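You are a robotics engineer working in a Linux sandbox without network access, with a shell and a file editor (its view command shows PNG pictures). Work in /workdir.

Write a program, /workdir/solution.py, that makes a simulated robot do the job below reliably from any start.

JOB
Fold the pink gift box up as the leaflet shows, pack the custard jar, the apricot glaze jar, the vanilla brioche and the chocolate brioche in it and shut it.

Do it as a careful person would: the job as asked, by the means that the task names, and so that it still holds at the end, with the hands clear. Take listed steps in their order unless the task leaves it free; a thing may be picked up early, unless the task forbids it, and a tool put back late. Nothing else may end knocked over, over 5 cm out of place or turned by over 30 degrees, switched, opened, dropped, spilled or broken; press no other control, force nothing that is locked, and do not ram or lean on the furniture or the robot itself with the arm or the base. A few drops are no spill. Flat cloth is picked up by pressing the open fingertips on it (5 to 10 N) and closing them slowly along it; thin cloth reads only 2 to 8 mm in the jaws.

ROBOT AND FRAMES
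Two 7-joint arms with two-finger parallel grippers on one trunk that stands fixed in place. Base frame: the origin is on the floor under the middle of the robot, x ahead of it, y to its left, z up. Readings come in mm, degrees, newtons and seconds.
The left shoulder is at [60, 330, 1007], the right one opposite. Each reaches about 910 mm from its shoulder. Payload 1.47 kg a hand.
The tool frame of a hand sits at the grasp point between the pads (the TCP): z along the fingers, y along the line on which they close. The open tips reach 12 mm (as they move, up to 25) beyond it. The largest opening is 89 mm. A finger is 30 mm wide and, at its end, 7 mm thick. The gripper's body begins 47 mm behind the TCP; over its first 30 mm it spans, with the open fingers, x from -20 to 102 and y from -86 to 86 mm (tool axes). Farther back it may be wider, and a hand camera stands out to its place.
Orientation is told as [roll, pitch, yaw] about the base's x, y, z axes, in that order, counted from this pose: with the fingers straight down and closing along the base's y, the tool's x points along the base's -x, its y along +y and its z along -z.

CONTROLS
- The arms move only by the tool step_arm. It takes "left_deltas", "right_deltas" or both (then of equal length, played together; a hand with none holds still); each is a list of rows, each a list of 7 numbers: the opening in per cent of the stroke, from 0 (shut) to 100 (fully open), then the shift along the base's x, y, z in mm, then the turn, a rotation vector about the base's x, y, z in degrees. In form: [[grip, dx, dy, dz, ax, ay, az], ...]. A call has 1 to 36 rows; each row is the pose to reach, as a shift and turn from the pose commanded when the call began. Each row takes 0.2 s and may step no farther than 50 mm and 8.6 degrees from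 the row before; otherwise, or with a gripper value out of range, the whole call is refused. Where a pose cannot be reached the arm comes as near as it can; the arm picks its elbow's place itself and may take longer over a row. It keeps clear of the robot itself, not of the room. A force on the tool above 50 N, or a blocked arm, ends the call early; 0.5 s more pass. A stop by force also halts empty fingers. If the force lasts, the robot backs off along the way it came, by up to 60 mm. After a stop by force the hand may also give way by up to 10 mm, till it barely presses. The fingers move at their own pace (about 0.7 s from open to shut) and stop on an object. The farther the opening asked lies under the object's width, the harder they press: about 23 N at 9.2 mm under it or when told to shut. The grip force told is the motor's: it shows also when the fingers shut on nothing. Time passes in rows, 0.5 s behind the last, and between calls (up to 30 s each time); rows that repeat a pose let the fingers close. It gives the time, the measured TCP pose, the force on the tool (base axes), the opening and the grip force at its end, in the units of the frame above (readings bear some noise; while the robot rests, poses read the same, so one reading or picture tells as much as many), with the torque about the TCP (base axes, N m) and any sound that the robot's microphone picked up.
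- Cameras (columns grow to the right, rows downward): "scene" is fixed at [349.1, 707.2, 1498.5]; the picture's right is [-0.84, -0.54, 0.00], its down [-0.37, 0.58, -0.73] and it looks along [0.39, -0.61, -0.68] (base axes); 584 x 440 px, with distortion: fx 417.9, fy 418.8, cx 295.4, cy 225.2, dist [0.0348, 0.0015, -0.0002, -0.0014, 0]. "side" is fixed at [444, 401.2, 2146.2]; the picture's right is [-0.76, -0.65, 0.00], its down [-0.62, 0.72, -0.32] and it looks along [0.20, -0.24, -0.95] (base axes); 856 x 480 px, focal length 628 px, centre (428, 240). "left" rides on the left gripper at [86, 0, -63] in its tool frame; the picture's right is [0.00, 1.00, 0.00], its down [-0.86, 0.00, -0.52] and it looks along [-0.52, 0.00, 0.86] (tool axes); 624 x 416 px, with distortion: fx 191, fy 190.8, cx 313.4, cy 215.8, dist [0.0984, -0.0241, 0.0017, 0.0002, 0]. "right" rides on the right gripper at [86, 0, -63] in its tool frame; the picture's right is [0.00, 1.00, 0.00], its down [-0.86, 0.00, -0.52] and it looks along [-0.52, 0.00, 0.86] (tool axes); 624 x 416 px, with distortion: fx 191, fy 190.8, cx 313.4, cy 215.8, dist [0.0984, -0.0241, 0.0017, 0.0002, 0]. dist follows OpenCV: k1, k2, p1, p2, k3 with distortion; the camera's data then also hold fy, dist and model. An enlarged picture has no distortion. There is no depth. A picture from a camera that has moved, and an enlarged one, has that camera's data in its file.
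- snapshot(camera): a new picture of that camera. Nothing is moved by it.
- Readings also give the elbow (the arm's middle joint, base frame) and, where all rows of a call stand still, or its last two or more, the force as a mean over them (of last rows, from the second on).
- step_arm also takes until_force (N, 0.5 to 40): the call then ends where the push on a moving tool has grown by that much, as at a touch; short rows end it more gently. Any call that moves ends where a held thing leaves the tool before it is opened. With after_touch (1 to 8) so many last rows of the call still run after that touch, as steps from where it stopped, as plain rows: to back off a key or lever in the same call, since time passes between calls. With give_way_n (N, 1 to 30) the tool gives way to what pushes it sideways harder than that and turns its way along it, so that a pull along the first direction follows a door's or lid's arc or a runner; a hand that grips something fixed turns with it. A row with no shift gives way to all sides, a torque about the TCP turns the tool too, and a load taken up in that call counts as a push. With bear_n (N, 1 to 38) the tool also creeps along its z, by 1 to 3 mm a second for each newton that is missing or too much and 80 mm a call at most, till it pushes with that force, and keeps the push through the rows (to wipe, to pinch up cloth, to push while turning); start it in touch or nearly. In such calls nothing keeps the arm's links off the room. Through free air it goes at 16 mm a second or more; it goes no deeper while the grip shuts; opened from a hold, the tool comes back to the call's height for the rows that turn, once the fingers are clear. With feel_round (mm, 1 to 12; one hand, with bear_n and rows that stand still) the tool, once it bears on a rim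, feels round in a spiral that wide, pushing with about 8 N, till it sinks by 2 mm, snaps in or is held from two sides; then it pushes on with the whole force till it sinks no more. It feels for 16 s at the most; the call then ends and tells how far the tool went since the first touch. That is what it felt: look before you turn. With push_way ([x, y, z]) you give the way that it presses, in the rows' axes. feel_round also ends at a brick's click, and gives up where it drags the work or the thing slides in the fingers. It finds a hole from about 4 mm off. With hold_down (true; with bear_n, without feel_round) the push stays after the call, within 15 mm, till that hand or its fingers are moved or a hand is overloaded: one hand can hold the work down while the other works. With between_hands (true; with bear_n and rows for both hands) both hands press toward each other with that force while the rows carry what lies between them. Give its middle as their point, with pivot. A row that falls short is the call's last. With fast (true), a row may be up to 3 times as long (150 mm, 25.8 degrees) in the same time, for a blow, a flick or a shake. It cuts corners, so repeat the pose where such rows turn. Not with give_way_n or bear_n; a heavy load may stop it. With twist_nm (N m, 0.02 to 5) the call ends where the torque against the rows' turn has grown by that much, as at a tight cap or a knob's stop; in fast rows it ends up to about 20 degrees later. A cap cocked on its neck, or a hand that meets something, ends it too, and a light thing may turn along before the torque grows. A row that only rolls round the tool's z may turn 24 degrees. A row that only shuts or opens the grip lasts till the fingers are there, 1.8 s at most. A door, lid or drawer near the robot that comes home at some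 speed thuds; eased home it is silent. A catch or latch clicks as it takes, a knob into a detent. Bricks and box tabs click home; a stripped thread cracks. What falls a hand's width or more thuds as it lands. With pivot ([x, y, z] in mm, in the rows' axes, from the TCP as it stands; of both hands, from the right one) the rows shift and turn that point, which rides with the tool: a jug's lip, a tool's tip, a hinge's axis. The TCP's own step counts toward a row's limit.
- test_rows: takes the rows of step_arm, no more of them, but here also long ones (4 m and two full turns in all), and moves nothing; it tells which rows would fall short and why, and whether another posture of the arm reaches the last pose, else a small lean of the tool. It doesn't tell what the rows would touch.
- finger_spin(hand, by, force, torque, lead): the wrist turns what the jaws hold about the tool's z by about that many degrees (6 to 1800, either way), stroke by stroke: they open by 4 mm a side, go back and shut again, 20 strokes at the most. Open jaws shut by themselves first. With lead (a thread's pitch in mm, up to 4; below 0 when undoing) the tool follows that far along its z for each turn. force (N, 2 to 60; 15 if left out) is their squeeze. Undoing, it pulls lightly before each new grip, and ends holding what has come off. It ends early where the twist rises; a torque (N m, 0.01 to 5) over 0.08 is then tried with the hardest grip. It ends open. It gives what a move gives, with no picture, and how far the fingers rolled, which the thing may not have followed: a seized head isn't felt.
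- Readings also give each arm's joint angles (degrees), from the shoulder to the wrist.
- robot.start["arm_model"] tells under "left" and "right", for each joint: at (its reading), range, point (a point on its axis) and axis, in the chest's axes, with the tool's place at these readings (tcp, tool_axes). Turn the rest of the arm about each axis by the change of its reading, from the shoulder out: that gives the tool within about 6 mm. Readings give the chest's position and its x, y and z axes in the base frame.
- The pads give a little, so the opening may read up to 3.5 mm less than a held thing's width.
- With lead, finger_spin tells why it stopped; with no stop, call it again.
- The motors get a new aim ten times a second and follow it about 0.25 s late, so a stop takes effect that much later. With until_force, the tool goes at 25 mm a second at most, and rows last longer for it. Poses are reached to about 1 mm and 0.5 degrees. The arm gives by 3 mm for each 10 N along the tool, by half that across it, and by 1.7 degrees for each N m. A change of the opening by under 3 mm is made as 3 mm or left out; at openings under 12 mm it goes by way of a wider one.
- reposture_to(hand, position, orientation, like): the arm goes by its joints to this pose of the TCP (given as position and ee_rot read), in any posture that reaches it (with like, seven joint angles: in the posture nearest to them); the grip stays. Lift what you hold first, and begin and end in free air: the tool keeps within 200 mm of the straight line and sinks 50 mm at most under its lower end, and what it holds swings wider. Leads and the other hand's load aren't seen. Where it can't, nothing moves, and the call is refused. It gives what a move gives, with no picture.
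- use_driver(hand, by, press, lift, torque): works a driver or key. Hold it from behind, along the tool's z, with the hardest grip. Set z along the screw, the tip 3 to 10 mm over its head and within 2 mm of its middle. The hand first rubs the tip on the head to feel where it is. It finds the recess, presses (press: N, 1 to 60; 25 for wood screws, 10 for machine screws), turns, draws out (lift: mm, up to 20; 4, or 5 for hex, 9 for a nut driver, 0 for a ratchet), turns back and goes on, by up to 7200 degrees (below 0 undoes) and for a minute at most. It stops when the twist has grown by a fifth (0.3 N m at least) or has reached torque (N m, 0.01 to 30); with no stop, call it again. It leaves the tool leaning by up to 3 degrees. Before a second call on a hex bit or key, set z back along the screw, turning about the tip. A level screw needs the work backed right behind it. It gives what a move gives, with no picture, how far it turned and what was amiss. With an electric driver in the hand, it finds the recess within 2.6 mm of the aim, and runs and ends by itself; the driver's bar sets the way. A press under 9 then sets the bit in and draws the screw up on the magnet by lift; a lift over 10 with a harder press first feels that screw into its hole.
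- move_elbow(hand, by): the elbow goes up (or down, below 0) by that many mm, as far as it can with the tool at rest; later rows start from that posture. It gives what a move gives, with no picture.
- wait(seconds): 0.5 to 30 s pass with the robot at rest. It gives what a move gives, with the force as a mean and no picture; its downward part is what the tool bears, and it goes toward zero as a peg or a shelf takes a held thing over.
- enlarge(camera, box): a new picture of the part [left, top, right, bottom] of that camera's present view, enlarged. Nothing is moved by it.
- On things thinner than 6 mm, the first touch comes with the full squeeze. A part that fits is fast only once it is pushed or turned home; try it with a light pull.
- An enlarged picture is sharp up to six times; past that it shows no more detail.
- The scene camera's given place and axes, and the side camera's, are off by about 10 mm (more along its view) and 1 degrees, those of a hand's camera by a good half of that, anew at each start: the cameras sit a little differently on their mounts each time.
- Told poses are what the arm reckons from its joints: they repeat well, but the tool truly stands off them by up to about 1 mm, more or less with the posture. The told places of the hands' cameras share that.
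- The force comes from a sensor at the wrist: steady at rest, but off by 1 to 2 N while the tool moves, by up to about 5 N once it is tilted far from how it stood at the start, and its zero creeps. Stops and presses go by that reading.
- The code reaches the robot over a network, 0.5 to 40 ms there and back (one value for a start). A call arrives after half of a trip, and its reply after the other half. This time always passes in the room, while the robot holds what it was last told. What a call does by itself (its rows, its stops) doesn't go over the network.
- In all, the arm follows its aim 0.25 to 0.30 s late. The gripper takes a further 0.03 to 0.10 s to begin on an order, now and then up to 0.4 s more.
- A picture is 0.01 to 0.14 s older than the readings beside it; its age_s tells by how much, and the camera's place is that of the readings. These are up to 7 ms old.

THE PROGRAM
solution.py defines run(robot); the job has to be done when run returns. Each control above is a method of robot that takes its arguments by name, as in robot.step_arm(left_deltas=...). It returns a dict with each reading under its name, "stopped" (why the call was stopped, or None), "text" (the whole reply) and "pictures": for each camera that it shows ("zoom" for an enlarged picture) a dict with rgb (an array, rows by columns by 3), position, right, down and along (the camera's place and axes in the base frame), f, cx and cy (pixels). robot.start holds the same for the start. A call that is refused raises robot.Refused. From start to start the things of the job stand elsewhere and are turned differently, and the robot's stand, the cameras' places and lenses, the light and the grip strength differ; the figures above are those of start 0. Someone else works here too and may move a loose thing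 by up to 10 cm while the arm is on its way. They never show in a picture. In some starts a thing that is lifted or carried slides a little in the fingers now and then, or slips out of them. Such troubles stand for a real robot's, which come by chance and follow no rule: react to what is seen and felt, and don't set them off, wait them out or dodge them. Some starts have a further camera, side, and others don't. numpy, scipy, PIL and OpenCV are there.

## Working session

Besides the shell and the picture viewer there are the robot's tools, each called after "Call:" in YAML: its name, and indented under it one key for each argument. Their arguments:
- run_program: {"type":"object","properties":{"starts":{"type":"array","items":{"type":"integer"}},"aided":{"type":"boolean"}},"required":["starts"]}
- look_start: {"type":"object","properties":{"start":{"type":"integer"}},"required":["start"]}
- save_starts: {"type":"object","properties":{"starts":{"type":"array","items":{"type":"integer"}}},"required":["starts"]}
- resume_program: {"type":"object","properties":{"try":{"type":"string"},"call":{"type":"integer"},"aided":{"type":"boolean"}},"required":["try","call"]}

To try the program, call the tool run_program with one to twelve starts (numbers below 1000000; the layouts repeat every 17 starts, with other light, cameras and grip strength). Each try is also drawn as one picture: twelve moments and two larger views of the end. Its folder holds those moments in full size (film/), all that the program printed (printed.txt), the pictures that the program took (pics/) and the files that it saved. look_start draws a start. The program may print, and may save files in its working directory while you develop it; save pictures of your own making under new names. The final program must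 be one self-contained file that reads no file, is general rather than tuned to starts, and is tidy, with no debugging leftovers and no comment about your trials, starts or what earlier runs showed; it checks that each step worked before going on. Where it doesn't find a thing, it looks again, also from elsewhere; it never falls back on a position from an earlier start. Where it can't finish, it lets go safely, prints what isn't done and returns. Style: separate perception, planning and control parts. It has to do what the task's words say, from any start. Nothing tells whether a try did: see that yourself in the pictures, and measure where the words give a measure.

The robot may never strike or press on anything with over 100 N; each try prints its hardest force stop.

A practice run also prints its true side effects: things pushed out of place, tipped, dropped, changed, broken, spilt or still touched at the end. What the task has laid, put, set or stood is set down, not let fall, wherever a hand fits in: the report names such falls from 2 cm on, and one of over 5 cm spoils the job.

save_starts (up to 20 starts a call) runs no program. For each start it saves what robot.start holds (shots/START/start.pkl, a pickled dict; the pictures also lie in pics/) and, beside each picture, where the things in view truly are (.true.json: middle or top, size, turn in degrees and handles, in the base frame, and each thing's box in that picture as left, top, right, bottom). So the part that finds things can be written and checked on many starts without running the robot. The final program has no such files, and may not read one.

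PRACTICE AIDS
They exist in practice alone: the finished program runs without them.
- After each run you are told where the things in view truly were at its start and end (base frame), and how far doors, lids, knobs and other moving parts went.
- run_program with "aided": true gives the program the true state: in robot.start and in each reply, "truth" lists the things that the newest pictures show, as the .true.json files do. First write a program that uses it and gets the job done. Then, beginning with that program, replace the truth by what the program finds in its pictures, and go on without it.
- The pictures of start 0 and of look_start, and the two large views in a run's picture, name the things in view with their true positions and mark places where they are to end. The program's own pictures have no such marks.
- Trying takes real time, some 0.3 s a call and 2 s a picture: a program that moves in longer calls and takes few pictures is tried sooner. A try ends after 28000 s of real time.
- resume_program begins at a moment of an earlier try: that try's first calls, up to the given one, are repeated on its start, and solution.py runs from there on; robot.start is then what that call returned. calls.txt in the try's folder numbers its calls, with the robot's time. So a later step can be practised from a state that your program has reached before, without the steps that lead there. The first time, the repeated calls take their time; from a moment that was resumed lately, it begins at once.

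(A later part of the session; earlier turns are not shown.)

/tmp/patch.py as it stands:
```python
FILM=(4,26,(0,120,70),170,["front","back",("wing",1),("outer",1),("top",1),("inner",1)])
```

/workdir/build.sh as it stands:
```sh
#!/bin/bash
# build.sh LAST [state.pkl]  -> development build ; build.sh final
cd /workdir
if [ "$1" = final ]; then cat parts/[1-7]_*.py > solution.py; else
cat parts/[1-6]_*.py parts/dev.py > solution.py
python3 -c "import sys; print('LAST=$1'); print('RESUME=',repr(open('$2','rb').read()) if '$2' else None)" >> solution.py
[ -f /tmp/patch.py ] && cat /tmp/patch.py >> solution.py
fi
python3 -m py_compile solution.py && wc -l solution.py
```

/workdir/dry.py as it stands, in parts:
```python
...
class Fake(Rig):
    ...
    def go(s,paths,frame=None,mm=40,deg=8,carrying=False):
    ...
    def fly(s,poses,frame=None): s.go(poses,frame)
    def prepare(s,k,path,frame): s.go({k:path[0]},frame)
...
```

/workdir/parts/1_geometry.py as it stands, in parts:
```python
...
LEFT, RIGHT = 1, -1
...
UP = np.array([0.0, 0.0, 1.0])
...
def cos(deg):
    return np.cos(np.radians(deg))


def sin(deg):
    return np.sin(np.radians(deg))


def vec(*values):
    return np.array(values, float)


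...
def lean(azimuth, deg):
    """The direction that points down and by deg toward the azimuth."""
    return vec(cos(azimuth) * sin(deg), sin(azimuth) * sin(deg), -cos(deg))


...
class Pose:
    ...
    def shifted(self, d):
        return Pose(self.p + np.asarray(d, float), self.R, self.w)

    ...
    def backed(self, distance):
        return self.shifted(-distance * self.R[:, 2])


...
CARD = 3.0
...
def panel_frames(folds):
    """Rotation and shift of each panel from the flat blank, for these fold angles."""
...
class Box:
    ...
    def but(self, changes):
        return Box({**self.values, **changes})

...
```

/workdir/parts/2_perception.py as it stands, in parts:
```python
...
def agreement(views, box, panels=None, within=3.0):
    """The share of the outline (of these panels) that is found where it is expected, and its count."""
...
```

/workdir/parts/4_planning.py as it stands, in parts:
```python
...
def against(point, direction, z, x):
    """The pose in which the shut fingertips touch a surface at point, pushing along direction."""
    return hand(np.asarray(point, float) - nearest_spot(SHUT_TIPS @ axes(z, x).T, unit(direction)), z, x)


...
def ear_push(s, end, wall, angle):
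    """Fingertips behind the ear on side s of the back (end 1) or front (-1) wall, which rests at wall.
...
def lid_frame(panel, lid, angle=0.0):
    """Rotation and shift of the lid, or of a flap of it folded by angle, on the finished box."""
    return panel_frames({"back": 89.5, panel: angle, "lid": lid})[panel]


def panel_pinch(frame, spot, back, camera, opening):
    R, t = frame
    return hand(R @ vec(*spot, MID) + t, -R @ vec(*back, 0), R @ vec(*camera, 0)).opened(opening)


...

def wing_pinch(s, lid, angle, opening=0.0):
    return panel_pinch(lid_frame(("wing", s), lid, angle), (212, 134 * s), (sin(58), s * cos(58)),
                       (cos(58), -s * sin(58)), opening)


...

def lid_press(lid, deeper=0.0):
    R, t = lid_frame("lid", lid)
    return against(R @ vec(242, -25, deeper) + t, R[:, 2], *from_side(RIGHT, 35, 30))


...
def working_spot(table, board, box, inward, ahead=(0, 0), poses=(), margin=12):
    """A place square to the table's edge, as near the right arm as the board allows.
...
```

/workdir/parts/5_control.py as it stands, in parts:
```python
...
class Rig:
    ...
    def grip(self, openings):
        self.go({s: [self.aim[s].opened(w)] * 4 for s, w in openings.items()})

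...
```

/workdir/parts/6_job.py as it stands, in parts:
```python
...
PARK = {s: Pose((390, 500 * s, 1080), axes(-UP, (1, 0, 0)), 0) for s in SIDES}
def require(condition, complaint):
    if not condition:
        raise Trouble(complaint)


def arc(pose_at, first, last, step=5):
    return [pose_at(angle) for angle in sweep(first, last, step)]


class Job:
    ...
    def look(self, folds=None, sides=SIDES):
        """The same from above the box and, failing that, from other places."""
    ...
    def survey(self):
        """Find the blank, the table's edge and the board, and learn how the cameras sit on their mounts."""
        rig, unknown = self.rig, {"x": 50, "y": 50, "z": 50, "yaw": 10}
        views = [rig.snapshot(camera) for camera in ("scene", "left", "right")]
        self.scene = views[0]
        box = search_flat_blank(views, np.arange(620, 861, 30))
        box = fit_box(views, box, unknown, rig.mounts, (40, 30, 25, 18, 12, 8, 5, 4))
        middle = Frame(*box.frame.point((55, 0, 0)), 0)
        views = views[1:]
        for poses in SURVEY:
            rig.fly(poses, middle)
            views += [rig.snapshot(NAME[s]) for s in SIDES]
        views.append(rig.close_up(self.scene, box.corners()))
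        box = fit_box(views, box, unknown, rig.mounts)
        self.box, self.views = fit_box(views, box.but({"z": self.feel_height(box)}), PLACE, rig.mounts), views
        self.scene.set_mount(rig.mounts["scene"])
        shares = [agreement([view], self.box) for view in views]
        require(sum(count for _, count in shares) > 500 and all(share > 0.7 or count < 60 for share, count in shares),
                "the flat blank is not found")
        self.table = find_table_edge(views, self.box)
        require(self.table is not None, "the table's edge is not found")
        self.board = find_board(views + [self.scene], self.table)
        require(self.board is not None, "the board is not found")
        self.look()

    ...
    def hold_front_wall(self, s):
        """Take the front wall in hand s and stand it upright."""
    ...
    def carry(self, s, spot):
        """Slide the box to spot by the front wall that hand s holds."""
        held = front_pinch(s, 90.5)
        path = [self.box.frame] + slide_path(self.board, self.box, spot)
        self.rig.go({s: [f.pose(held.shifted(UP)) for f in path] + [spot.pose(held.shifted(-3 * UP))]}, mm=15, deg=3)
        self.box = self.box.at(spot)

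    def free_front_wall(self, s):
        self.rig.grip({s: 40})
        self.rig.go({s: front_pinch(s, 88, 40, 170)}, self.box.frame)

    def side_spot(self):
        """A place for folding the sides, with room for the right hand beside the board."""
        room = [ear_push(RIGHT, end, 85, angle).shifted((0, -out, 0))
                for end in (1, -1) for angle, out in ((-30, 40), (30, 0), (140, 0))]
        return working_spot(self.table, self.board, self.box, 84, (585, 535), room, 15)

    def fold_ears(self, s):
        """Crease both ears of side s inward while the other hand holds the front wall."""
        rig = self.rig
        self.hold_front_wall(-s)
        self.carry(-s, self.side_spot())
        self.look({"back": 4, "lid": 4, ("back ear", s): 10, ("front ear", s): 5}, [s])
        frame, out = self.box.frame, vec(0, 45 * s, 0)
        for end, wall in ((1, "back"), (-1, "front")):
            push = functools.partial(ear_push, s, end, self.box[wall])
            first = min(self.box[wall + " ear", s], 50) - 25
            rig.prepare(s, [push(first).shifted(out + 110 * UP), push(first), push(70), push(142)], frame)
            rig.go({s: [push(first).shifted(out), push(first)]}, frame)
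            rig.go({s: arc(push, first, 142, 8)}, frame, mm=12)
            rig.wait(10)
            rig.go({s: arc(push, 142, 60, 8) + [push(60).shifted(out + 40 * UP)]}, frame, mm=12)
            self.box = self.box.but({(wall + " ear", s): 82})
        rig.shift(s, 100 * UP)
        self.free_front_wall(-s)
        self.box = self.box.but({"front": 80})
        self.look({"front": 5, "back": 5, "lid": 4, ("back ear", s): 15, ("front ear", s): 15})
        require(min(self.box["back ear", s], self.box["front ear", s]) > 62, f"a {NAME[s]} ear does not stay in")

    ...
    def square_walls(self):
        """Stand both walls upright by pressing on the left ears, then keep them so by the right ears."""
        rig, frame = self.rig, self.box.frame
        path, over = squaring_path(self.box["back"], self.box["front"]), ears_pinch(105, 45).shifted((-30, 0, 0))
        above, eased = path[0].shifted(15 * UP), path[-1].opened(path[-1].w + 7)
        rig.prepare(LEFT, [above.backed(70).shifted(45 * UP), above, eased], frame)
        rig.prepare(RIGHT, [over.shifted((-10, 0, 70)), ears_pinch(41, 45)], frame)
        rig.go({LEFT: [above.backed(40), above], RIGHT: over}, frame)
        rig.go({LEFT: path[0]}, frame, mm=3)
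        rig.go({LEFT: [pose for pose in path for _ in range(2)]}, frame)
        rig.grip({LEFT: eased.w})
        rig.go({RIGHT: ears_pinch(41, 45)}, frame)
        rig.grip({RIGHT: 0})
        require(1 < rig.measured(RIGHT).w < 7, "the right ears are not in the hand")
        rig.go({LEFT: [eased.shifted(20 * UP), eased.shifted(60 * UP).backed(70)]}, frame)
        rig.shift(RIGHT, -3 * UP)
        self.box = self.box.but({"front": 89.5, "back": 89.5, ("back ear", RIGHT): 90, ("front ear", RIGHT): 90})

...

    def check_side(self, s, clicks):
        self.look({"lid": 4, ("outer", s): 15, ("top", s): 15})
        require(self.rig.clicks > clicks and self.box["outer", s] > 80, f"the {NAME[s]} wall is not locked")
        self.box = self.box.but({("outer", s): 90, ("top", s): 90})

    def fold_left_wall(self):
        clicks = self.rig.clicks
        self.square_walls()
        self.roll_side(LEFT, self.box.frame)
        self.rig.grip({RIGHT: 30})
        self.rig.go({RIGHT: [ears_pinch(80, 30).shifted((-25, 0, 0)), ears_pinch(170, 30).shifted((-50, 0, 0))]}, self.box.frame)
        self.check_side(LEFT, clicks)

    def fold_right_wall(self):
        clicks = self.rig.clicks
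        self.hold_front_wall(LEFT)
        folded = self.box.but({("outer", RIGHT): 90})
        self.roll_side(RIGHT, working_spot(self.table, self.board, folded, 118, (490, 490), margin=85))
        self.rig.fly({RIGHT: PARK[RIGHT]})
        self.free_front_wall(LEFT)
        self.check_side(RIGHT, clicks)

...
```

```bash
cd /workdir; rm -f /tmp/patch.py; python3 - <<'E'
p='parts/4_planning.py'; s=open(p).read()
s=s.replace('''def wing_pinch(s, lid''','''def wing_turn(box, angle, opening=0.0):
    """The left hand's jaws round the left wing of the unfinished box."""
    frame = panel_frames({**box.values, ("wing", LEFT): angle})["wing", LEFT]
    return panel_pinch(frame, (208, 132), (sin(50), cos(50)), (-cos(50), sin(50)), opening)


def wing_pinch(s, lid''')
s=s.replace('''def lid_press(''','''def lid_lean(lid):
    """The right hand's shut fingertips on the inside of the open lid."""
    R, t = lid_frame("lid", lid)
    z = lean(25, 65)
    return against(R @ vec(234, -30, CARD) + t, -R[:, 2], z, np.cross(UP, z) * -1)


def lid_press(''')
open(p,'w').write(s)
p='parts/6_job.py'; s=open(p).read()
s=s.replace('''        shares = [agreement([view], self.box) for view in views]
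        require(sum(count for _, count in shares) > 500 and all(share > 0.7 or count < 60 for share, count in shares),
                "the flat blank is not found")
''','''        share, count = agreement(views, self.box)
        require(share > 0.85 and count > 500, "the flat blank is not found")
''')
a=s.index("    def side_spot("); b=s.index("        frame, out = self.box.frame, vec(0, 45 * s, 0)")
s=s[:a]+'''    def straighten_wing(self):
        """Bend back the left wing, which raising the back wall has left in the side flap's way."""
        rig, frame, turn = self.rig, self.box.frame, functools.partial(wing_turn, self.box)
        near = turn(self.box["wing", LEFT], 45)
        rig.prepare(LEFT, [near.backed(80), near, turn(-24)], frame)
        rig.go({LEFT: near}, frame)
        rig.grip({LEFT: 0})
        rig.go({LEFT: arc(turn, self.box["wing", LEFT], -24) + arc(turn, -24, -5)}, frame, mm=10)
        rig.grip({LEFT: 30})
        rig.go({LEFT: turn(-5, 30).backed(80)}, frame)
        self.box = self.box.but({("wing", LEFT): -5})

    def fold_ears(self, s):
        """Crease both ears of side s inward while the other hand holds the front wall."""
        rig = self.rig
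        room = [ear_push(s, end, 85, angle).shifted((0, s * out, 0))
                for end in (1, -1) for angle, out in ((-30, 40), (30, 0), (140, 0))]
        self.hold_front_wall(-s)
        self.carry(-s, working_spot(self.table, self.board, self.box, 84, (470, 470), room, 15))
        self.look({"back": 4, "lid": 4, ("back ear", s): 10, ("front ear", s): 5}, [s])
        if s == LEFT and self.box["wing", s] > 0:
            self.straighten_wing()
'''+s[b:]
s=s.replace('''self.look({"front": 5, "back": 5, "lid": 4, ("back ear", s): 15, ("front ear", s): 15})''','''self.look({"front": 5, "back": 5, "lid": 4, ("back ear", s): 15, ("front ear", s): 15, ("wing", s): 8})''')
s=s.replace('''        clicks = self.rig.clicks
        self.square_walls()
''','''        clicks = self.rig.clicks
        spot = working_spot(self.table, self.board, self.box, 84, (585, 535), margin=15)
        if np.linalg.norm(spot.o - self.box.frame.o) > 20:
            self.hold_front_wall(LEFT)
            self.carry(LEFT, spot)
            self.free_front_wall(LEFT)
            self.look({"front": 8, "back": 4, "lid": 4})
        self.square_walls()
''')
s=s.replace("path[-1].w + 7","path[-1].w + 6")
s=s.replace('''        self.rig.fly({RIGHT: PARK[RIGHT]})
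        self.free_front_wall(LEFT)
''','''        self.lean_lid()
        self.rig.fly({RIGHT: PARK[RIGHT]})
        self.free_front_wall(LEFT)
''')
s=s.replace('''    def check_side(''','''    def lean_lid(self):
        """Bend the lid back, out of the way of the packing."""
        away = lid_lean(15).shifted((-20, -60, 0))
        self.rig.prepare(RIGHT, [away, lid_lean(15), lid_lean(-34)], self.box.frame)
        self.rig.go({RIGHT: arc(lid_lean, 15, -34, 7) + arc(lid_lean, -34, 0, 12) + [away]}, self.box.frame, mm=15)
        self.box = self.box.but({"lid": -14})

    def check_side(''')
s=s.replace('''self.look({"lid": 4, ("outer", s): 15''','''self.look({"lid": 6, ("outer", s): 15''')
open(p,'w').write(s)
E
./build.sh 7; python3 dry.py 4 6 7 2>&1 | cut -c1-190 | tail -50
```

```text
1791 solution.py
4 folding the left ears
  rig.grip({s: 0})                                                       r.f front:-1 | r.link front:4
  rig.go({s: [front_pinch(s, 90.5), front_pinch(s, 90.5).shifted((0, 0,  r.f front:-1 | r.link front:-1
  self.rig.go({s: [f.pose(held.shifted(UP)) for f in path] + [spot.pose( r.f front:-1 | r.link front:0 Rfe:3
  rig.grip({LEFT: 0})                                                    l.f Lw:-1
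  rig.go({LEFT: arc(turn, self.box["wing", LEFT], -24) + arc(turn, -24,  l.f Lw:-1
  rig.grip({LEFT: 30})                                                   l.f Lw:-1
  rig.go({LEFT: turn(-5, 30).backed(80)}, frame)                         l.f Lw:-1
  rig.go({s: arc(push, first, 142, 8)}, frame, mm=12)                    l.f Lbe:-1
  rig.go({s: arc(push, first, 142, 8)}, frame, mm=12)                    l.f Lbe:5 Lfe:-1 | l.link Lfe:-1 | l.body Lfe:-1
  rig.go({s: arc(push, 142, 60, 8) + [push(60).shifted(out + 40 * UP)]}, l.f Lbe:5 Lfe:-1 | l.link Lfe:-0 | l.body Lfe:-1
6 folding the left wall
  rig.grip({s: 0})                                                       l.f front:-1 | l.link front:4
  rig.go({s: [front_pinch(s, 90.5), front_pinch(s, 90.5).shifted((0, 0,  l.f front:-1 | l.link front:-1
  self.rig.go({s: [f.pose(held.shifted(UP)) for f in path] + [spot.pose( l.f front:-1 | l.link front:-1
  rig.go({LEFT: path[0]}, frame, mm=3)                                   l.f Lfe:4 Lbe:1
  rig.go({LEFT: [pose for pose in path for _ in range(2)]}, frame)       l.f Lfe:-1 Lbe:-1
  rig.grip({LEFT: eased.w})                                              l.f Lfe:-0 Lbe:-1
  rig.go({RIGHT: ears_pinch(41, 45)}, frame)                             r.body front:6 Rfe:4
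  rig.grip({RIGHT: 0})                                                   r.f Rfe:-1 Rbe:-1 | r.link Rfe:-1 | r.body front:6 Rfe:4
  rig.go({LEFT: [eased.shifted(20 * UP), eased.shifted(60 * UP).backed(7 l.f Lfe:3 Lbe:1
  rig.shift(RIGHT, -3 * UP)                                              r.f Rfe:-1 Rbe:-1 | r.link Rfe:-1 | r.body front:4 Rfe:1
  rig.go({s: lift(first).backed(60), -s: tipped}, frame, deg=3)          r.f Rfe:-1 Rbe:-1 | r.link Rfe:-1 | r.body front:6 Rfe:1
  rig.go({-s: held}, frame, deg=3)                                       r.f Rfe:-1 Rbe:-1 | r.link Rfe:-1 | r.body front:5 Rfe:1
  rig.go({s: arc(roll, 0, 180)}, frame, mm=8)                            l.f Lfe:-1 Lbe:-1 Lo:-1 Lt:-1 Li:-1 | l.link Lfe:4 Lo:4 Lt:1 Li:-1 | l.body Li:-1
  rig.grip({s: 4})                                                       l.f Lfe:-1 Lo:-1 Lt:-1 Li:3 Lbe:-1 | l.link Lfe:-1 Lo:-1 Lt:-1 Li:-1 | l.body Li:-1
  rig.shift(s, -7 * UP, mm=2)                                            l.f Lfe:-1 Lo:-1 Lt:3 Lbe:-1 | l.link Lfe:-1 Lo:-1 Lt:-1 Li:-1 | l.body front:7 Lt:4 Li:-1
  rig.grip({s: 40})                                                      l.f Lfe:7 | l.link Lt:7 Li:-1 | l.body front:7 Lt:4 Li:-1
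  rig.shift(s, frame.R @ (-40, 0, 90))                                   l.link Li:-1 | l.body Li:-1
  rig.go({s: [seat_pose(s, 115), seat_pose(s, 82)]}, frame)              l.f Lt:1 Li:-1 | l.link Li:-1 | l.body Li:-1
  rig.feel(s, -30 * UP, 25)                                              l.f Lo:-1 Lt:-1 Li:-1 | l.link Li:-1 | l.body Li:-1
  rig.go({s: [seat_pose(s, 110), seat_pose(s, 170).shifted((-30, 30 * s, l.f Lo:6 Lt:-1 Li:-1 | l.link Li:-1 | l.body Li:-1
  self.rig.grip({RIGHT: 30})                                             r.body front:5 Rfe:1
7 folding the right wall
  rig.grip({s: 0})                                                       l.f front:-2 | l.link front:4
  rig.go({s: [front_pinch(s, 90.5), front_pinch(s, 90.5).shifted((0, 0,  l.f front:-1 | l.link front:3 Lt:5 Li:5
  rig.go({s: lift(first).backed(60), -s: tipped}, frame, deg=3)          l.f front:-1 Lt:2 Li:-1 Lfe:3 Lo:6 | l.link front:4 Lfe:2 Lo:-0 Lt:-1 Li:-1
  rig.go({-s: held}, frame, deg=3)                                       l.f front:-1 Li:4 | l.link front:4 Lfe:3 Lo:2 Lt:-1 Li:-1
  rig.go({s: [f.pose(lift(90)) for f in (frame, spot, spot)],            l.f front:-1 | l.link front:-1 | r.f Ri:0
  rig.go({s: arc(roll, 0, 180)}, frame, mm=8)                            r.f Rfe:2 Rbe:5 Ro:-1 Rt:-1 Ri:-1 | hand hand:-7 | r.link Ro:4 Rt:1 Ri:-1 | r.body Ri:-1
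  rig.grip({s: 4})                                                       r.f Rfe:-1 Rbe:0 Ro:-1 Rt:-1 Ri:3 | r.link Rfe:2 Ro:-1 Rt:-1 Ri:-1 | r.body Ri:-1 | hand hand:6
  rig.shift(s, -7 * UP, mm=2)                                            r.f Rfe:-1 Rbe:0 Ro:-1 Rt:3 | r.link Rfe:-0 Ro:-1 Rt:-1 Ri:-1 | r.body front:6 Rt:4 Ri:-1 | hand hand:5
  rig.grip({s: 40})                                                      r.link Rt:7 Ri:-1 | r.body front:6 Rt:4 Ri:-1 | hand hand:5
  rig.shift(s, frame.R @ (-40, 0, 90))                                   r.link Ri:-1 | r.body Ri:-1 | hand hand:0
  rig.go({s: [seat_pose(s, 115), seat_pose(s, 82)]}, frame)              r.f Rt:1 Ri:-1 | r.link Ri:-1 | r.body Ri:-1
  rig.feel(s, -30 * UP, 25)                                              r.f Ro:-1 Rt:-1 Ri:-1 | r.link Ri:-1 | r.body Ri:-1
  rig.go({s: [seat_pose(s, 110), seat_pose(s, 170).shifted((-30, 30 * s, r.f Ro:6 Rt:-1 Ri:-1 | r.link Ri:-1 | r.body Ri:-1
  self.rig.go({RIGHT: arc(lid_lean, 15, -34, 7) + arc(lid_lean, -34, 0,  hand hand:1 | r.f lid:-1 tuck:3 | r.cam Rw:2 | r.link lid:-1 tuck:-1 | r.body lid:-1 tuck:-1
  self.rig.grip({s: 40})                                                 l.link Lt:5 Li:5
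```

```bash
cd /workdir; ls; wc -l parts/*; cat build.sh; ls /tmp/patch.py
```

```text
__pycache__
build.sh
dry.py
parts
pics
runs
sheet.py
shots
solution.py
src
start0
view
  215 parts/1_geometry.py
  291 parts/2_perception.py
  109 parts/3_things.py
  383 parts/4_planning.py
  234 parts/5_control.py
  490 parts/6_job.py
   67 parts/dev.py
 1789 total
#!/bin/bash
# build.sh LAST [state.pkl]  -> development build ; build.sh final
cd /workdir
if [ "$1" = final ]; then cat parts/[1-7]_*.py > solution.py; else
cat parts/[1-6]_*.py parts/dev.py > solution.py
python3 -c "import sys; print('LAST=$1'); print('RESUME=',repr(open('$2','rb').read()) if '$2' else None)" >> solution.py
[ -f /tmp/patch.py ] && cat /tmp/patch.py >> solution.py
fi
python3 -m py_compile solution.py && wc -l solution.pyls: cannot access '/tmp/patch.py': No such file or directory
```

```bash
cd /workdir; cat parts/1_geometry.py parts/4_planning.py
```

```text
"""Fold the pink gift box, pack two jars and two brioches in it and shut it.

Parts: geometry and the model of the box, perception, planning, control, the steps of the job.
Lengths are in mm, angles in degrees, forces in N.  The box's own frame has its origin on the
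table under the middle of the bottom panel, u toward the lid, v to the left and z up.
"""
import functools
import itertools
import re

import cv2
import numpy as np
from scipy.spatial.transform import Rotation

# ======================================================================================
# Geometry
# ======================================================================================

LEFT, RIGHT = 1, -1
SIDES = (LEFT, RIGHT)
NAME = {LEFT: "left", RIGHT: "right"}
UP = np.array([0.0, 0.0, 1.0])
TOOL_DOWN = np.diag([-1.0, 1.0, -1.0])


class Trouble(Exception):
    """A step did not come out as it should."""


def cos(deg):
    return np.cos(np.radians(deg))


def sin(deg):
    return np.sin(np.radians(deg))


def vec(*values):
    return np.array(values, float)


def unit(v):
    v = np.asarray(v, float)
    return v / np.linalg.norm(v)


def wrap(deg):
    return (deg + 180.0) % 360.0 - 180.0


def rot(axis, deg):
    x, y, z = unit(axis)
    k = np.array([[0, -z, y], [z, 0, -x], [-y, x, 0]])
    return np.eye(3) + sin(deg) * k + (1 - cos(deg)) * k @ k


def from_rotvec(deg):
    return Rotation.from_rotvec(np.radians(deg)).as_matrix()


def to_rotvec(matrix):
    return np.degrees(Rotation.from_matrix(matrix).as_rotvec())


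def axes(z, x):
    """The right-handed axes with this z, and an x as near as can be to the given one."""
    z, x = unit(z), np.asarray(x, float)
    x = unit(x - z * (x @ z))
    return np.column_stack([x, np.cross(z, x), z])


def lean(azimuth, deg):
    """The direction that points down and by deg toward the azimuth."""
    return vec(cos(azimuth) * sin(deg), sin(azimuth) * sin(deg), -cos(deg))


def sweep(first, last, step):
    return np.linspace(first, last, int(abs(last - first) / step) + 2)


def lookup(table, x):
    """The row of a table, interpolated at x in its first column."""
    columns = np.array(table, float).T
    return [np.interp(x, columns[0], column) for column in columns[1:]]


def tip_length(opening):
    """How far the fingertips reach beyond the TCP."""
    return 55 * np.cos(np.arcsin((opening / 2 - 9) / 55)) - 29.9


class Pose:
    """Place, axes and opening of a hand."""

    def __init__(self, p, R, w):
        self.p, self.R, self.w = np.array(p, float), np.array(R, float), float(w)

    def shifted(self, d):
        return Pose(self.p + np.asarray(d, float), self.R, self.w)

    def opened(self, w):
        return Pose(self.p, self.R, w)

    def turned(self, axis, deg, about):
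        turn = rot(axis, deg)
        return Pose(about + turn @ (self.p - about), turn @ self.R, self.w)

    def backed(self, distance):
        return self.shifted(-distance * self.R[:, 2])


class Frame:
    """An upright frame on the table."""

    def __init__(self, x, y, z, yaw):
        self.o, self.yaw, self.R = vec(x, y, z), yaw, rot(UP, yaw)

    def point(self, p):
        return np.asarray(p, float) @ self.R.T + self.o

    def local(self, p):
        return (np.asarray(p, float) - self.o) @ self.R

    def pose(self, q):
        return Pose(self.point(q.p), self.R @ q.R, q.w)

    def local_pose(self, q):
        return Pose(self.local(q.p), self.R.T @ q.R, q.w)


# ======================================================================================
# The box: panels of the flat blank and how they hinge
# ======================================================================================

CARD = 3.0
MID = CARD / 2


def rectangle(u0, u1, v0, v1):
    return [(u0, v0), (u1, v0), (u1, v1), (u0, v1)]


def mirrored(outline, ku, kv):
    return [(ku * u, kv * v) for u, v in outline]


def blank_panels():
    """name: (parent, point on the hinge, direction away from it, outline), parents first."""
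    ear = [(66, 100), (66, 154), (70, 158.5), (116, 158.5), (129.5, 134), (132, 100)]
    wing = [(136.5, 92), (138, 100), (143, 112), (152, 124), (168, 139), (189, 152.5), (229, 152.5), (251, 92)]
    tuck = [(258, 87), (300, 87), (311, 84), (319, 76), (322, 65)]
    inner = [(-60.5, 181.5), (60.5, 181.5), (58, 250), (-58, 250)]
    panels = {
        "bottom": (None, None, None, rectangle(-64, 64, -103, 103)),
        "front": ("bottom", (-64, 0), (-1, 0), rectangle(-134, -64, -100, 100)),
        "back": ("bottom", (64, 0), (1, 0), rectangle(64, 134, -100, 100)),
        "lid": ("back", (134, 0), (1, 0), rectangle(134, 258, -92, 92)),
        "tuck": ("lid", (258, 0), (1, 0), tuck + mirrored(tuck[::-1], 1, -1)),
    }
    for s in SIDES:
        out = (0, s)
        panels["front ear", s] = ("front", (0, 100 * s), out, mirrored(ear, -1, s))
        panels["back ear", s] = ("back", (0, 100 * s), out, mirrored(ear, 1, s))
        panels["wing", s] = ("lid", (0, 92 * s), out, mirrored(wing, 1, s))
        panels["outer", s] = ("bottom", (0, 103 * s), out, mirrored(rectangle(-64.5, 64.5, 103, 174.5), 1, s))
        panels["top", s] = (("outer", s), (0, 174.5 * s), out, mirrored(rectangle(-61, 61, 174.5, 181.5), 1, s))
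        panels["inner", s] = (("top", s), (0, 181.5 * s), out, mirrored(inner, 1, s))
    return panels


PANELS = blank_panels()


def panel_frames(folds):
    """Rotation and shift of each panel from the flat blank, for these fold angles."""
    frames = {}
    for name, (parent, hinge, away, _) in PANELS.items():
        if parent is None:
            frames[name] = (np.eye(3), np.zeros(3))
        elif not folds.get(name):
            frames[name] = frames[parent]
        else:
            turn, pivot = rot((away[1], -away[0], 0), folds[name]), vec(*hinge, MID)
            R, t = frames[parent]
            frames[name] = (R @ turn, R @ (pivot - turn @ pivot) + t)
    return frames


class Box:
    """What is known of the box: its place ("x", "y", "z", "yaw") and each panel's fold angle."""

    def __init__(self, values):
        self.values = dict(values)

    def __getitem__(self, key):
        return self.values.get(key, 0.0)

    def but(self, changes):
        return Box({**self.values, **changes})

    def at(self, frame):
        return self.but({"x": frame.o[0], "y": frame.o[1], "yaw": frame.yaw})

    @property
    def frame(self):
        return Frame(self["x"], self["y"], self["z"], self["yaw"])

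    def frames(self):
        """Rotation and shift of each panel from the flat blank into the base frame."""
        f = self.frame
        return {name: (f.R @ R, f.point(t)) for name, (R, t) in panel_frames(self.values).items()}

    def corners(self):
        return np.vstack([np.array([(u, v, MID) for u, v in PANELS[name][3]]) @ R.T + t
                          for name, (R, t) in self.frames().items()])


# ======================================================================================
# Planning: the shape of a hand, and its poses in the box's frame
# ======================================================================================

def hand_balls(pose):
    """Balls (x, y, z, radius) that cover a hand and its wrist."""
    half, tip = pose.w / 2, tip_length(pose.w)
    balls = [(0, 0, -68, 24), (-41, 0, -93, 24), (0, 0, -145, 46), (0, 0, -195, 46), (0, 0, -247, 52),
             (90, 0, -71, 28), (58, 0, -96, 14)]
    for k in (1, -1):
        balls += [(0, k * (half + 4), tip - 10, 14), (0, k * (half + 6), tip - 32, 17),
                  (0, k * (half + 19), tip - 56, 19), (0, k * 30, -68, 24), (0, k * 21, -105, 33)]
    balls = np.array(balls, float)
    return np.column_stack([balls[:, :3] @ pose.R.T + pose.p, balls[:, 3]])


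def hand(tip, z, x, opening=0.0):
    """The pose that has the middle between the fingertips at tip."""
    R = axes(z, x)
    return Pose(np.asarray(tip, float) - R[:, 2] * tip_length(opening), R, opening)


def nearest_spot(points, direction):
    """Of a fingertip's corners, where it first meets a surface when moved along direction."""
    ahead = points @ direction
    weight = np.exp((ahead - ahead.max()) / 3)
    spot = weight @ points / weight.sum()
    return spot + direction * (ahead.max() - spot @ direction)


SHUT_TIPS = np.array([(kx * x, ky * y, z) for x, y, z in ((12, 6, 0), (16, 6, -4), (8, 11, -5))
                      for kx in (1, -1) for ky in (1, -1)], float)


def against(point, direction, z, x):
    """The pose in which the shut fingertips touch a surface at point, pushing along direction."""
    return hand(np.asarray(point, float) - nearest_spot(SHUT_TIPS @ axes(z, x).T, unit(direction)), z, x)


def from_side(s, tilt, ahead=0.0):
    """Tool z and x for leaning in from side s and a little toward the lid, the camera toward the lid."""
    z = lean(-s * (90 - ahead), tilt)
    return z, s * np.cross(UP, z)


def camera_ahead(azimuth, distance, height=280, tilt=40):
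    """A hand that looks at the box along azimuth, leaning that way with its camera on top."""
    way = vec(cos(azimuth), sin(azimuth), 0)
    return Pose(height * UP - distance * way, axes(lean(azimuth, tilt), way), 80)


def camera_behind(azimuth, distance, height=290, tilt=8):
    """A hand that looks at the box along azimuth, past its own open fingers."""
    way = vec(cos(azimuth), sin(azimuth), 0)
    return Pose(height * UP - distance * way, axes(lean(azimuth, tilt), -way), 88)


def camera_beside(azimuth, distance, spin):
    """A hand that has the box to one side in its picture."""
    pose = camera_ahead(azimuth, distance, 270, 28)
    return pose.turned(pose.R[:, 2], spin, pose.p)


LOOK = {LEFT: camera_behind(-60, 140), RIGHT: camera_ahead(55, 170)}
SURVEY = [{LEFT: camera_ahead(-60, 180), RIGHT: camera_beside(55, 150, 85)},
          {LEFT: camera_beside(-70, 150, -85), RIGHT: camera_beside(55, 190, -85)},
          {LEFT: camera_behind(-60, 160), RIGHT: camera_ahead(55, 190)}]


def drag_pose(s, frame, z):
    """In the base frame: shut fingertips on the flat side panel of a blank that lies at frame."""
    v, azimuth, tilt = (205, 0, 15) if s == LEFT else (-130, 45, 30)
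    return against(frame.point((5, v, z)), -UP, lean(azimuth, tilt), (cos(azimuth), sin(azimuth), 0))


def probe_pose(z):
    return hand((0, 40, z), -UP, (1, 0, 0))


def seesaw_pose(edge, angle, above=0.0):
    """Shut fingertips on the front panel where it overhangs the table's edge (at u = edge)."""
    lever = edge + 116
    tip = (edge - lever * cos(angle) - CARD * sin(angle) - 6, -35, CARD * cos(angle) - lever * sin(angle) + above)
    return hand(tip, -UP, (0, 1, 0))


def hold_from_front(z):
    """Shut fingertips on the bottom, low enough for the lid to swing over them."""
    return hand((-28, -5, z + 4.7), lean(25, 52), (-sin(25), cos(25), 0))


def hold_from_left(u, z):
    return against((u, 88, z), -UP, lean(-80, 48), (1, 0, 0))


# angle of the back wall, elevation and azimuth of the hand, v and radius of its fingertips
BACK_PUSH = [(20, 22, -8, 112, 135), (40, 22, 0, 116, 133), (60, 22, 10, 120, 133), (90, 30, 18, 120, 135),
             (105, 50, 38, 116, 135), (118, 70, 60, 85, 110), (128, 82, 80, 65, 62), (140, 90, 80, 60, 58)]


def back_push(angle):
    """Fingertips under the left wing at first, and on the back wall at last."""
    elevation, azimuth, v, radius = lookup(BACK_PUSH, angle)
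    along, normal = vec(cos(angle), 0, sin(angle)), vec(-sin(angle), 0, cos(angle))
    back = vec(cos(elevation) * sin(azimuth), cos(elevation) * cos(azimuth), sin(elevation))
    return against(vec(64, v, MID) + along * radius - normal * MID, normal, -back, (0, -1, 1))


def front_push(angle):
    """Fingertips under the front panel, steep at first to keep the wrist off the robot's own stand."""
    along, normal = vec(-cos(angle), 0, sin(angle)), vec(sin(angle), 0, cos(angle))
    tilt, radius = lookup([(0, 46, 59), (60, 55, 55)], angle)
    z = lean(35, tilt)
    return against(vec(-64, 25, MID) + along * radius - normal * MID, normal, z, np.cross(z, (0, 1, 0)))


def front_pinch(s, angle, opening=0.0, height=38):
    """The jaws of hand s round the front wall, which stands at angle."""
    up, side = vec(-cos(angle), 0, sin(angle)), vec(0, s, 0)
    z, x = -up * cos(35) - side * sin(35), up * sin(35) - side * cos(35)
    return hand(vec(-64, 45 * s, MID) + up * height, z, x).opened(opening)


def ear_push(s, end, wall, angle):
    """Fingertips behind the ear on side s of the back (end 1) or front (-1) wall, which rests at wall.

    The back wall, which no hand holds, gives way up to about upright while its ear is pushed toward the front.
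    """
    ahead = 15
    if end > 0:
        wall, ahead = lookup([(-5, wall, 0), (15, 91, 0), (45, 91, 7), (85, 91, 7), (110, 86, 2), (140, wall, 0)], angle)
    inward, side = vec(-end * sin(wall), 0, cos(wall)), vec(0, s, 0)
    along, normal = side * cos(angle) + inward * sin(angle), inward * cos(angle) - side * sin(angle)
    hinge = vec(end * (64 + 32 * cos(wall)), 100 * s, MID + 32 * sin(wall))
    return against(hinge + 42 * along - MID * normal, normal, *from_side(s, 59, ahead))


def ear_press(u, z, opening, roll=0.0):
    """Open jaws that reach in from the left, the narrow side of a finger on the top of each ear."""
    R = axes(lean(-90, 87), UP + vec(sin(roll), 0, 0))
    return hand(vec(u, 102, z) + R @ (16, 0, 16), R[:, 2], R[:, 0], opening)


def squaring_path(back, front):
    """One finger draws the flatter wall up to the other, then both draw their walls a little too far."""
    flatter, way = min(back, front, 81), 1 if back < front else -1
    reach, height = 64 + 66 * cos(flatter) - 31 * sin(flatter), MID + 66 * sin(flatter) + 31 * cos(flatter)
    first = [ear_press(way * (reach - 44) * t, 69.5 + (height - 71.5) * t, 88, 3 * way) for t in np.linspace(1, 0, 4)]
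    return first + [ear_press(0, 67.5 - 7 * t, 88 - 38 * t) for t in np.linspace(0, 1, 9)]


def wall_pinch(u, z, opening=0.0):
    """The left hand's jaws round the finished left wall."""
    return hand((u, 99.5, z), lean(0, 32), (1, 0, 0)).opened(opening)


def ears_pinch(z, opening=0.0):
    """The right hand's jaws round both right ears, leaning far enough to leave room for the left hand."""
    return hand((14, -100, z), lean(0, 48), (1, 0, 0)).opened(opening)


FINGER_END = np.array([(k * x, y, z) for x, y, z in ((12, 0, -1), (16, 0, -4), (12, -6, 0), (16, -6, -4), (8, -11, -5))
                       for k in (1, -1)], float)


def flap_pose(s, point, normal, tilt, opening, forward):
    """The inner fingertip on the side flap at point (outward of its hinge, height); normal faces the finger."""
    back = vec(-sin(forward), s * cos(forward) * sin(tilt), cos(forward) * cos(tilt))
    across, R = vec(0, s * cos(tilt), -sin(tilt)), axes(-back, (1, 0, 0))
    spot = nearest_spot(FINGER_END @ np.array([R[:, 0], across, R[:, 2]]), -vec(0, s * normal[0], normal[1]))
    tip = vec(-5, s * (103 + point[0]), point[1]) - spot * (0, 1, 1) + across * opening / 2
    return hand(tip, -back, (1, 0, 0), opening)


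def flap_lift(s, angle):
    normal = vec(sin(angle), -cos(angle))
    point = np.interp(angle, [10, 90], [127, 120]) * vec(cos(angle), sin(angle)) + MID * normal + (0, MID)
    return flap_pose(s, point, normal, np.interp(angle, [10, 50], [53, 62]), 0, np.interp(angle, [10, 80], [10, 35]))


# angle of the inner wall, tilt and opening of the hand, radius of the inner fingertip and its lift
FLAP_ROLL = [(0, 62, 0, 45, 0), (15, 62, 35, 45, 0), (30, 60, 58, 45, 0), (60, 42, 60, 45, 0), (90, 20, 55, 45, 0),
             (120, 0, 50, 47, 0), (145, -13, 44, 48, 0), (160, -13, 33.5, 48, 0), (170, -13, 26, 48, 3),
             (180, -13, 18, 48, 6)]


def flap_roll(s, angle):
    """One finger rolls the inner wall over the ears while the other keeps the outer wall upright."""
    tilt, opening, radius, lift = lookup(FLAP_ROLL, angle)
    normal = vec(cos(angle), sin(angle))
    point = vec(-7 * sin(angle / 2) - radius * sin(angle), 73 + 7 * cos(angle / 2) + radius * cos(angle) + lift)
    return flap_pose(s, point + MID * normal, normal, tilt, opening, np.interp(angle, [110, 160], [35, 28]))


def seat_pose(s, z):
    return against((0, 97.5 * s, z), -UP, lean(0, 35), (1, 0, 0))


def grasp_pose(foot, azimuth, tilt, opening):
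    """The pads on either side of an item that stands at foot."""
    R = axes(lean(azimuth, tilt), (cos(azimuth), sin(azimuth), 0))
    return Pose(np.asarray(foot, float) + 27 * UP - R[:, 2] * (tip_length(50) - 10), R, opening)


def lid_frame(panel, lid, angle=0.0):
    """Rotation and shift of the lid, or of a flap of it folded by angle, on the finished box."""
    return panel_frames({"back": 89.5, panel: angle, "lid": lid})[panel]


def panel_pinch(frame, spot, back, camera, opening):
    R, t = frame
    return hand(R @ vec(*spot, MID) + t, -R @ vec(*back, 0), R @ vec(*camera, 0)).opened(opening)


def tuck_pinch(lid, angle, opening=0.0):
    """The right hand's jaws round the tuck flap's right corner."""
    return panel_pinch(lid_frame("tuck", lid, angle), (294, -58), (cos(50), -sin(50)), (-sin(50), -cos(50)), opening)


def wing_turn(box, angle, opening=0.0):
    """The left hand's jaws round the left wing of the unfinished box."""
    frame = panel_frames({**box.values, ("wing", LEFT): angle})["wing", LEFT]
    return panel_pinch(frame, (208, 132), (sin(50), cos(50)), (-cos(50), sin(50)), opening)


def wing_pinch(s, lid, angle, opening=0.0):
    return panel_pinch(lid_frame(("wing", s), lid, angle), (212, 134 * s), (sin(58), s * cos(58)),
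                       (cos(58), -s * sin(58)), opening)


PAD_END = np.array([(k * x, y, z) for x, y, z in ((12, 0, -1), (16, 0, -4), (12, 6, 0), (16, 6, -4))
                    for k in (1, -1)], float)


def lid_corner(s, lid, opening=50, gap=0.0, out=0.0):
    """One finger gap behind the lid, the other on the wing, which it folds in as out goes to nought."""
    R, t = lid_frame("lid", lid)
    follow = lid_frame("lid", -8 + 0.4 * (lid + 8))[0]
    tool = axes(-follow @ vec(cos(25), s * sin(25), 0), follow @ vec(-sin(25), s * cos(25), -1))
    pad = (PAD_END + (0, opening / 2, 0)) * (1, -np.sign(tool[1, 1] * s), 1) @ tool.T
    spot = R @ vec(134 + np.interp(lid, [0, 55], [104, 84]), s * (56.5 + out), -gap) + t
    return hand(spot - pad[np.argmax(pad @ R[:, 2])], tool[:, 2], tool[:, 0], opening)


def tuck_push(lid, angle, radius):
    R, t = lid_frame("tuck", lid, angle)
    z = lean(40, 58)
    return against(R @ vec(258 + radius, -30, 0) + t, R[:, 2], z, np.cross(z, (0, 1, 0)))


def lid_lean(lid):
    """The right hand's shut fingertips on the inside of the open lid."""
    R, t = lid_frame("lid", lid)
    z = lean(25, 65)
    return against(R @ vec(234, -30, CARD) + t, -R[:, 2], z, np.cross(UP, z) * -1)


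def lid_press(lid, deeper=0.0):
    R, t = lid_frame("lid", lid)
    return against(R @ vec(242, -25, deeper) + t, R[:, 2], *from_side(RIGHT, 35, 30))


# ======================================================================================
# Planning: where to work, and in which posture of the arm
# ======================================================================================

def board_gap(board, points):
    """How far each point lies outside the board, seen from above."""
    outline = board.astype(np.float32)
    return np.array([-cv2.pointPolygonTest(outline, (float(p[0]), float(p[1])), True) for p in points])


def clear_of_board(board, box, poses=(), margin=12):
    """Whether the box's low parts, and hands in these poses, keep off the board and the things on it."""
    top = box["z"] + BOARD_HEIGHT + ITEM_HEIGHT + 8
    points = outline_points(box.frames(), box.frame.o + 1000 * UP)[0]
    balls = np.vstack([np.column_stack([points[::2], np.full(len(points[::2]), margin)])]
                      + [hand_balls(box.frame.pose(q)) - (0, 0, 0, 8) for q in poses])
    balls = balls[balls[:, 2] - balls[:, 3] < top]
    return (board_gap(board, balls) > balls[:, 3]).all()


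def working_spot(table, board, box, inward, ahead=(0, 0), poses=(), margin=12):
    """A place square to the table's edge, as near the right arm as the board allows.

    It lies inward of the edge and at least this far ahead of the robot (in the middle, on the left).
    """
    for y in np.arange(120, 450, 5.0):
        x = max(inward, np.interp(y, [130, 340], ahead) - table.o[0])
        spot = Frame(*table.point((x, y, 0)), table.yaw)
        if all(clear_of_board(board, box.at(Frame(*(spot.o + (0, more, 0)), spot.yaw)), poses, margin)
               for more in (0, 40, 80)):
            return spot
    raise Trouble("there is no room beside the board")


def slide_path(board, box, goal):
    """Frames along which the box can slide to goal without meeting the board."""
    start, end = (vec(f.o[0], f.o[1], f.yaw) for f in (box.frame, goal))
    end[2] = start[2] + wrap(end[2] - start[2])
    for detour in (0, 30, 60, 90, 130):
        places = [start + t * (end - start) + (0, detour * np.sin(np.pi * t) ** 0.5, 0) for t in np.linspace(0.1, 1, 10)]
        path = [Frame(x, y, box["z"], yaw) for x, y, yaw in places]
        if all(clear_of_board(board, box.at(f), margin=6) for f in path[1:]):
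            break
    return path


def grasp_azimuth(item, foot, shoulder, obstacles):
    """From where to take the item: as near the arm's own direction as these points leave room for."""
    plain = np.degrees(np.arctan2(*(foot - shoulder)[1::-1]))

    def cost(turn):
        pose = grasp_pose(foot, plain + turn, item.tilt, item.width + 22)
        balls = np.vstack([hand_balls(pose.shifted(up * UP)) for up in (0, 35, 70)])
        gaps = np.linalg.norm(balls[:, None, :3] - obstacles, axis=2) - balls[:, 3:]
        return abs(turn) / 12 + max(6 - gaps.min(), 0)

    return plain + min(range(-80, 81, 10), key=cost)


def item_points(item, foot):
    turn = np.arange(0, 360, 20)
    rim = np.column_stack([cos(turn), sin(turn), 0 * turn]) * item.width / 2
    return np.vstack([foot + rim + z * UP for z in (15, 38)])


def box_points(box, step=12):
    """Points spread over all panels."""
    points = []
    for name, (R, t) in box.frames().items():
        outline = np.array(PANELS[name][3], np.float32)
        spans = (sweep(low, high, step) for low, high in zip(outline.min(axis=0), outline.max(axis=0)))
        points += [R @ vec(*p, MID) + t for p in itertools.product(*spans) if cv2.pointPolygonTest(outline, p, False) >= 0]
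    return np.array(points)


class Arm:
    """The kinematics of one arm, from the robot's own model."""

    def __init__(self, model, chest, turn):
        self.at, self.range = np.array(model["at"], float), np.array(model["range"], float)
        self.points = np.array(model["point"]) @ turn.T + chest
        self.axes = np.array(model["axis"]) @ turn.T
        self.tcp, self.tool = turn @ model["tcp"] + chest, turn @ np.array(model["tool_axes"]).T
        self.shoulder = self.points[0]

    def forward(self, joints):
        R, t, points, directions = np.eye(3), np.zeros(3), [], []
        for point, axis, angle in zip(self.points, self.axes, joints - self.at):
            points.append(R @ point + t)
            directions.append(R @ axis)
            turn = rot(axis, angle)
            R, t = R @ turn, R @ (point - turn @ point) + t
        return R @ self.tcp + t, R @ self.tool, np.array(points), np.array(directions)

    def solve(self, pose, joints):
        """Joint angles for the pose, near these and with the same third one, or None."""
        joints, free = np.array(joints, float), np.arange(7) != 2
        for _ in range(40):
            p, R, points, directions = self.forward(joints)
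            miss = np.r_[pose.p - p, 200 * np.radians(to_rotvec(pose.R @ R.T))]
            if np.linalg.norm(miss) < 1:
                joints = wrap(joints)
                return joints if (abs(joints - self.range.mean(axis=1)) < np.ptp(self.range, axis=1) / 2 - 3).all() else None
            slope = np.vstack([np.cross(directions, p - points).T, 200 * directions.T]) * free
            step = np.degrees(slope.T @ np.linalg.solve(slope @ slope.T + 100 * np.eye(6), miss))
            joints += step * min(1, 25 / abs(step).max())
        return None

    def postures(self, pose):
        """Postures that reach the pose, the plainest first: elbow up, wrist unturned."""
        reach = pose.backed(247).p - self.shoulder
        azimuth, found = np.degrees(np.arctan2(reach[1], reach[0])), []
        for swivel in (0, 30, -30, 60, -60):
            some = [self.solve(pose, (azimuth - swivel, 10, swivel, 100, roll, bend, 0))
                    for roll, bend in ((0, 70), (0, -40), (100, 50), (-100, 50))]
            for joints in sorted((j for j in some if j is not None), key=lambda j: abs(j[4])):
                if all(abs(joints - other).max() > 10 for other in found):
                    found.append(joints)
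                    yield joints
```

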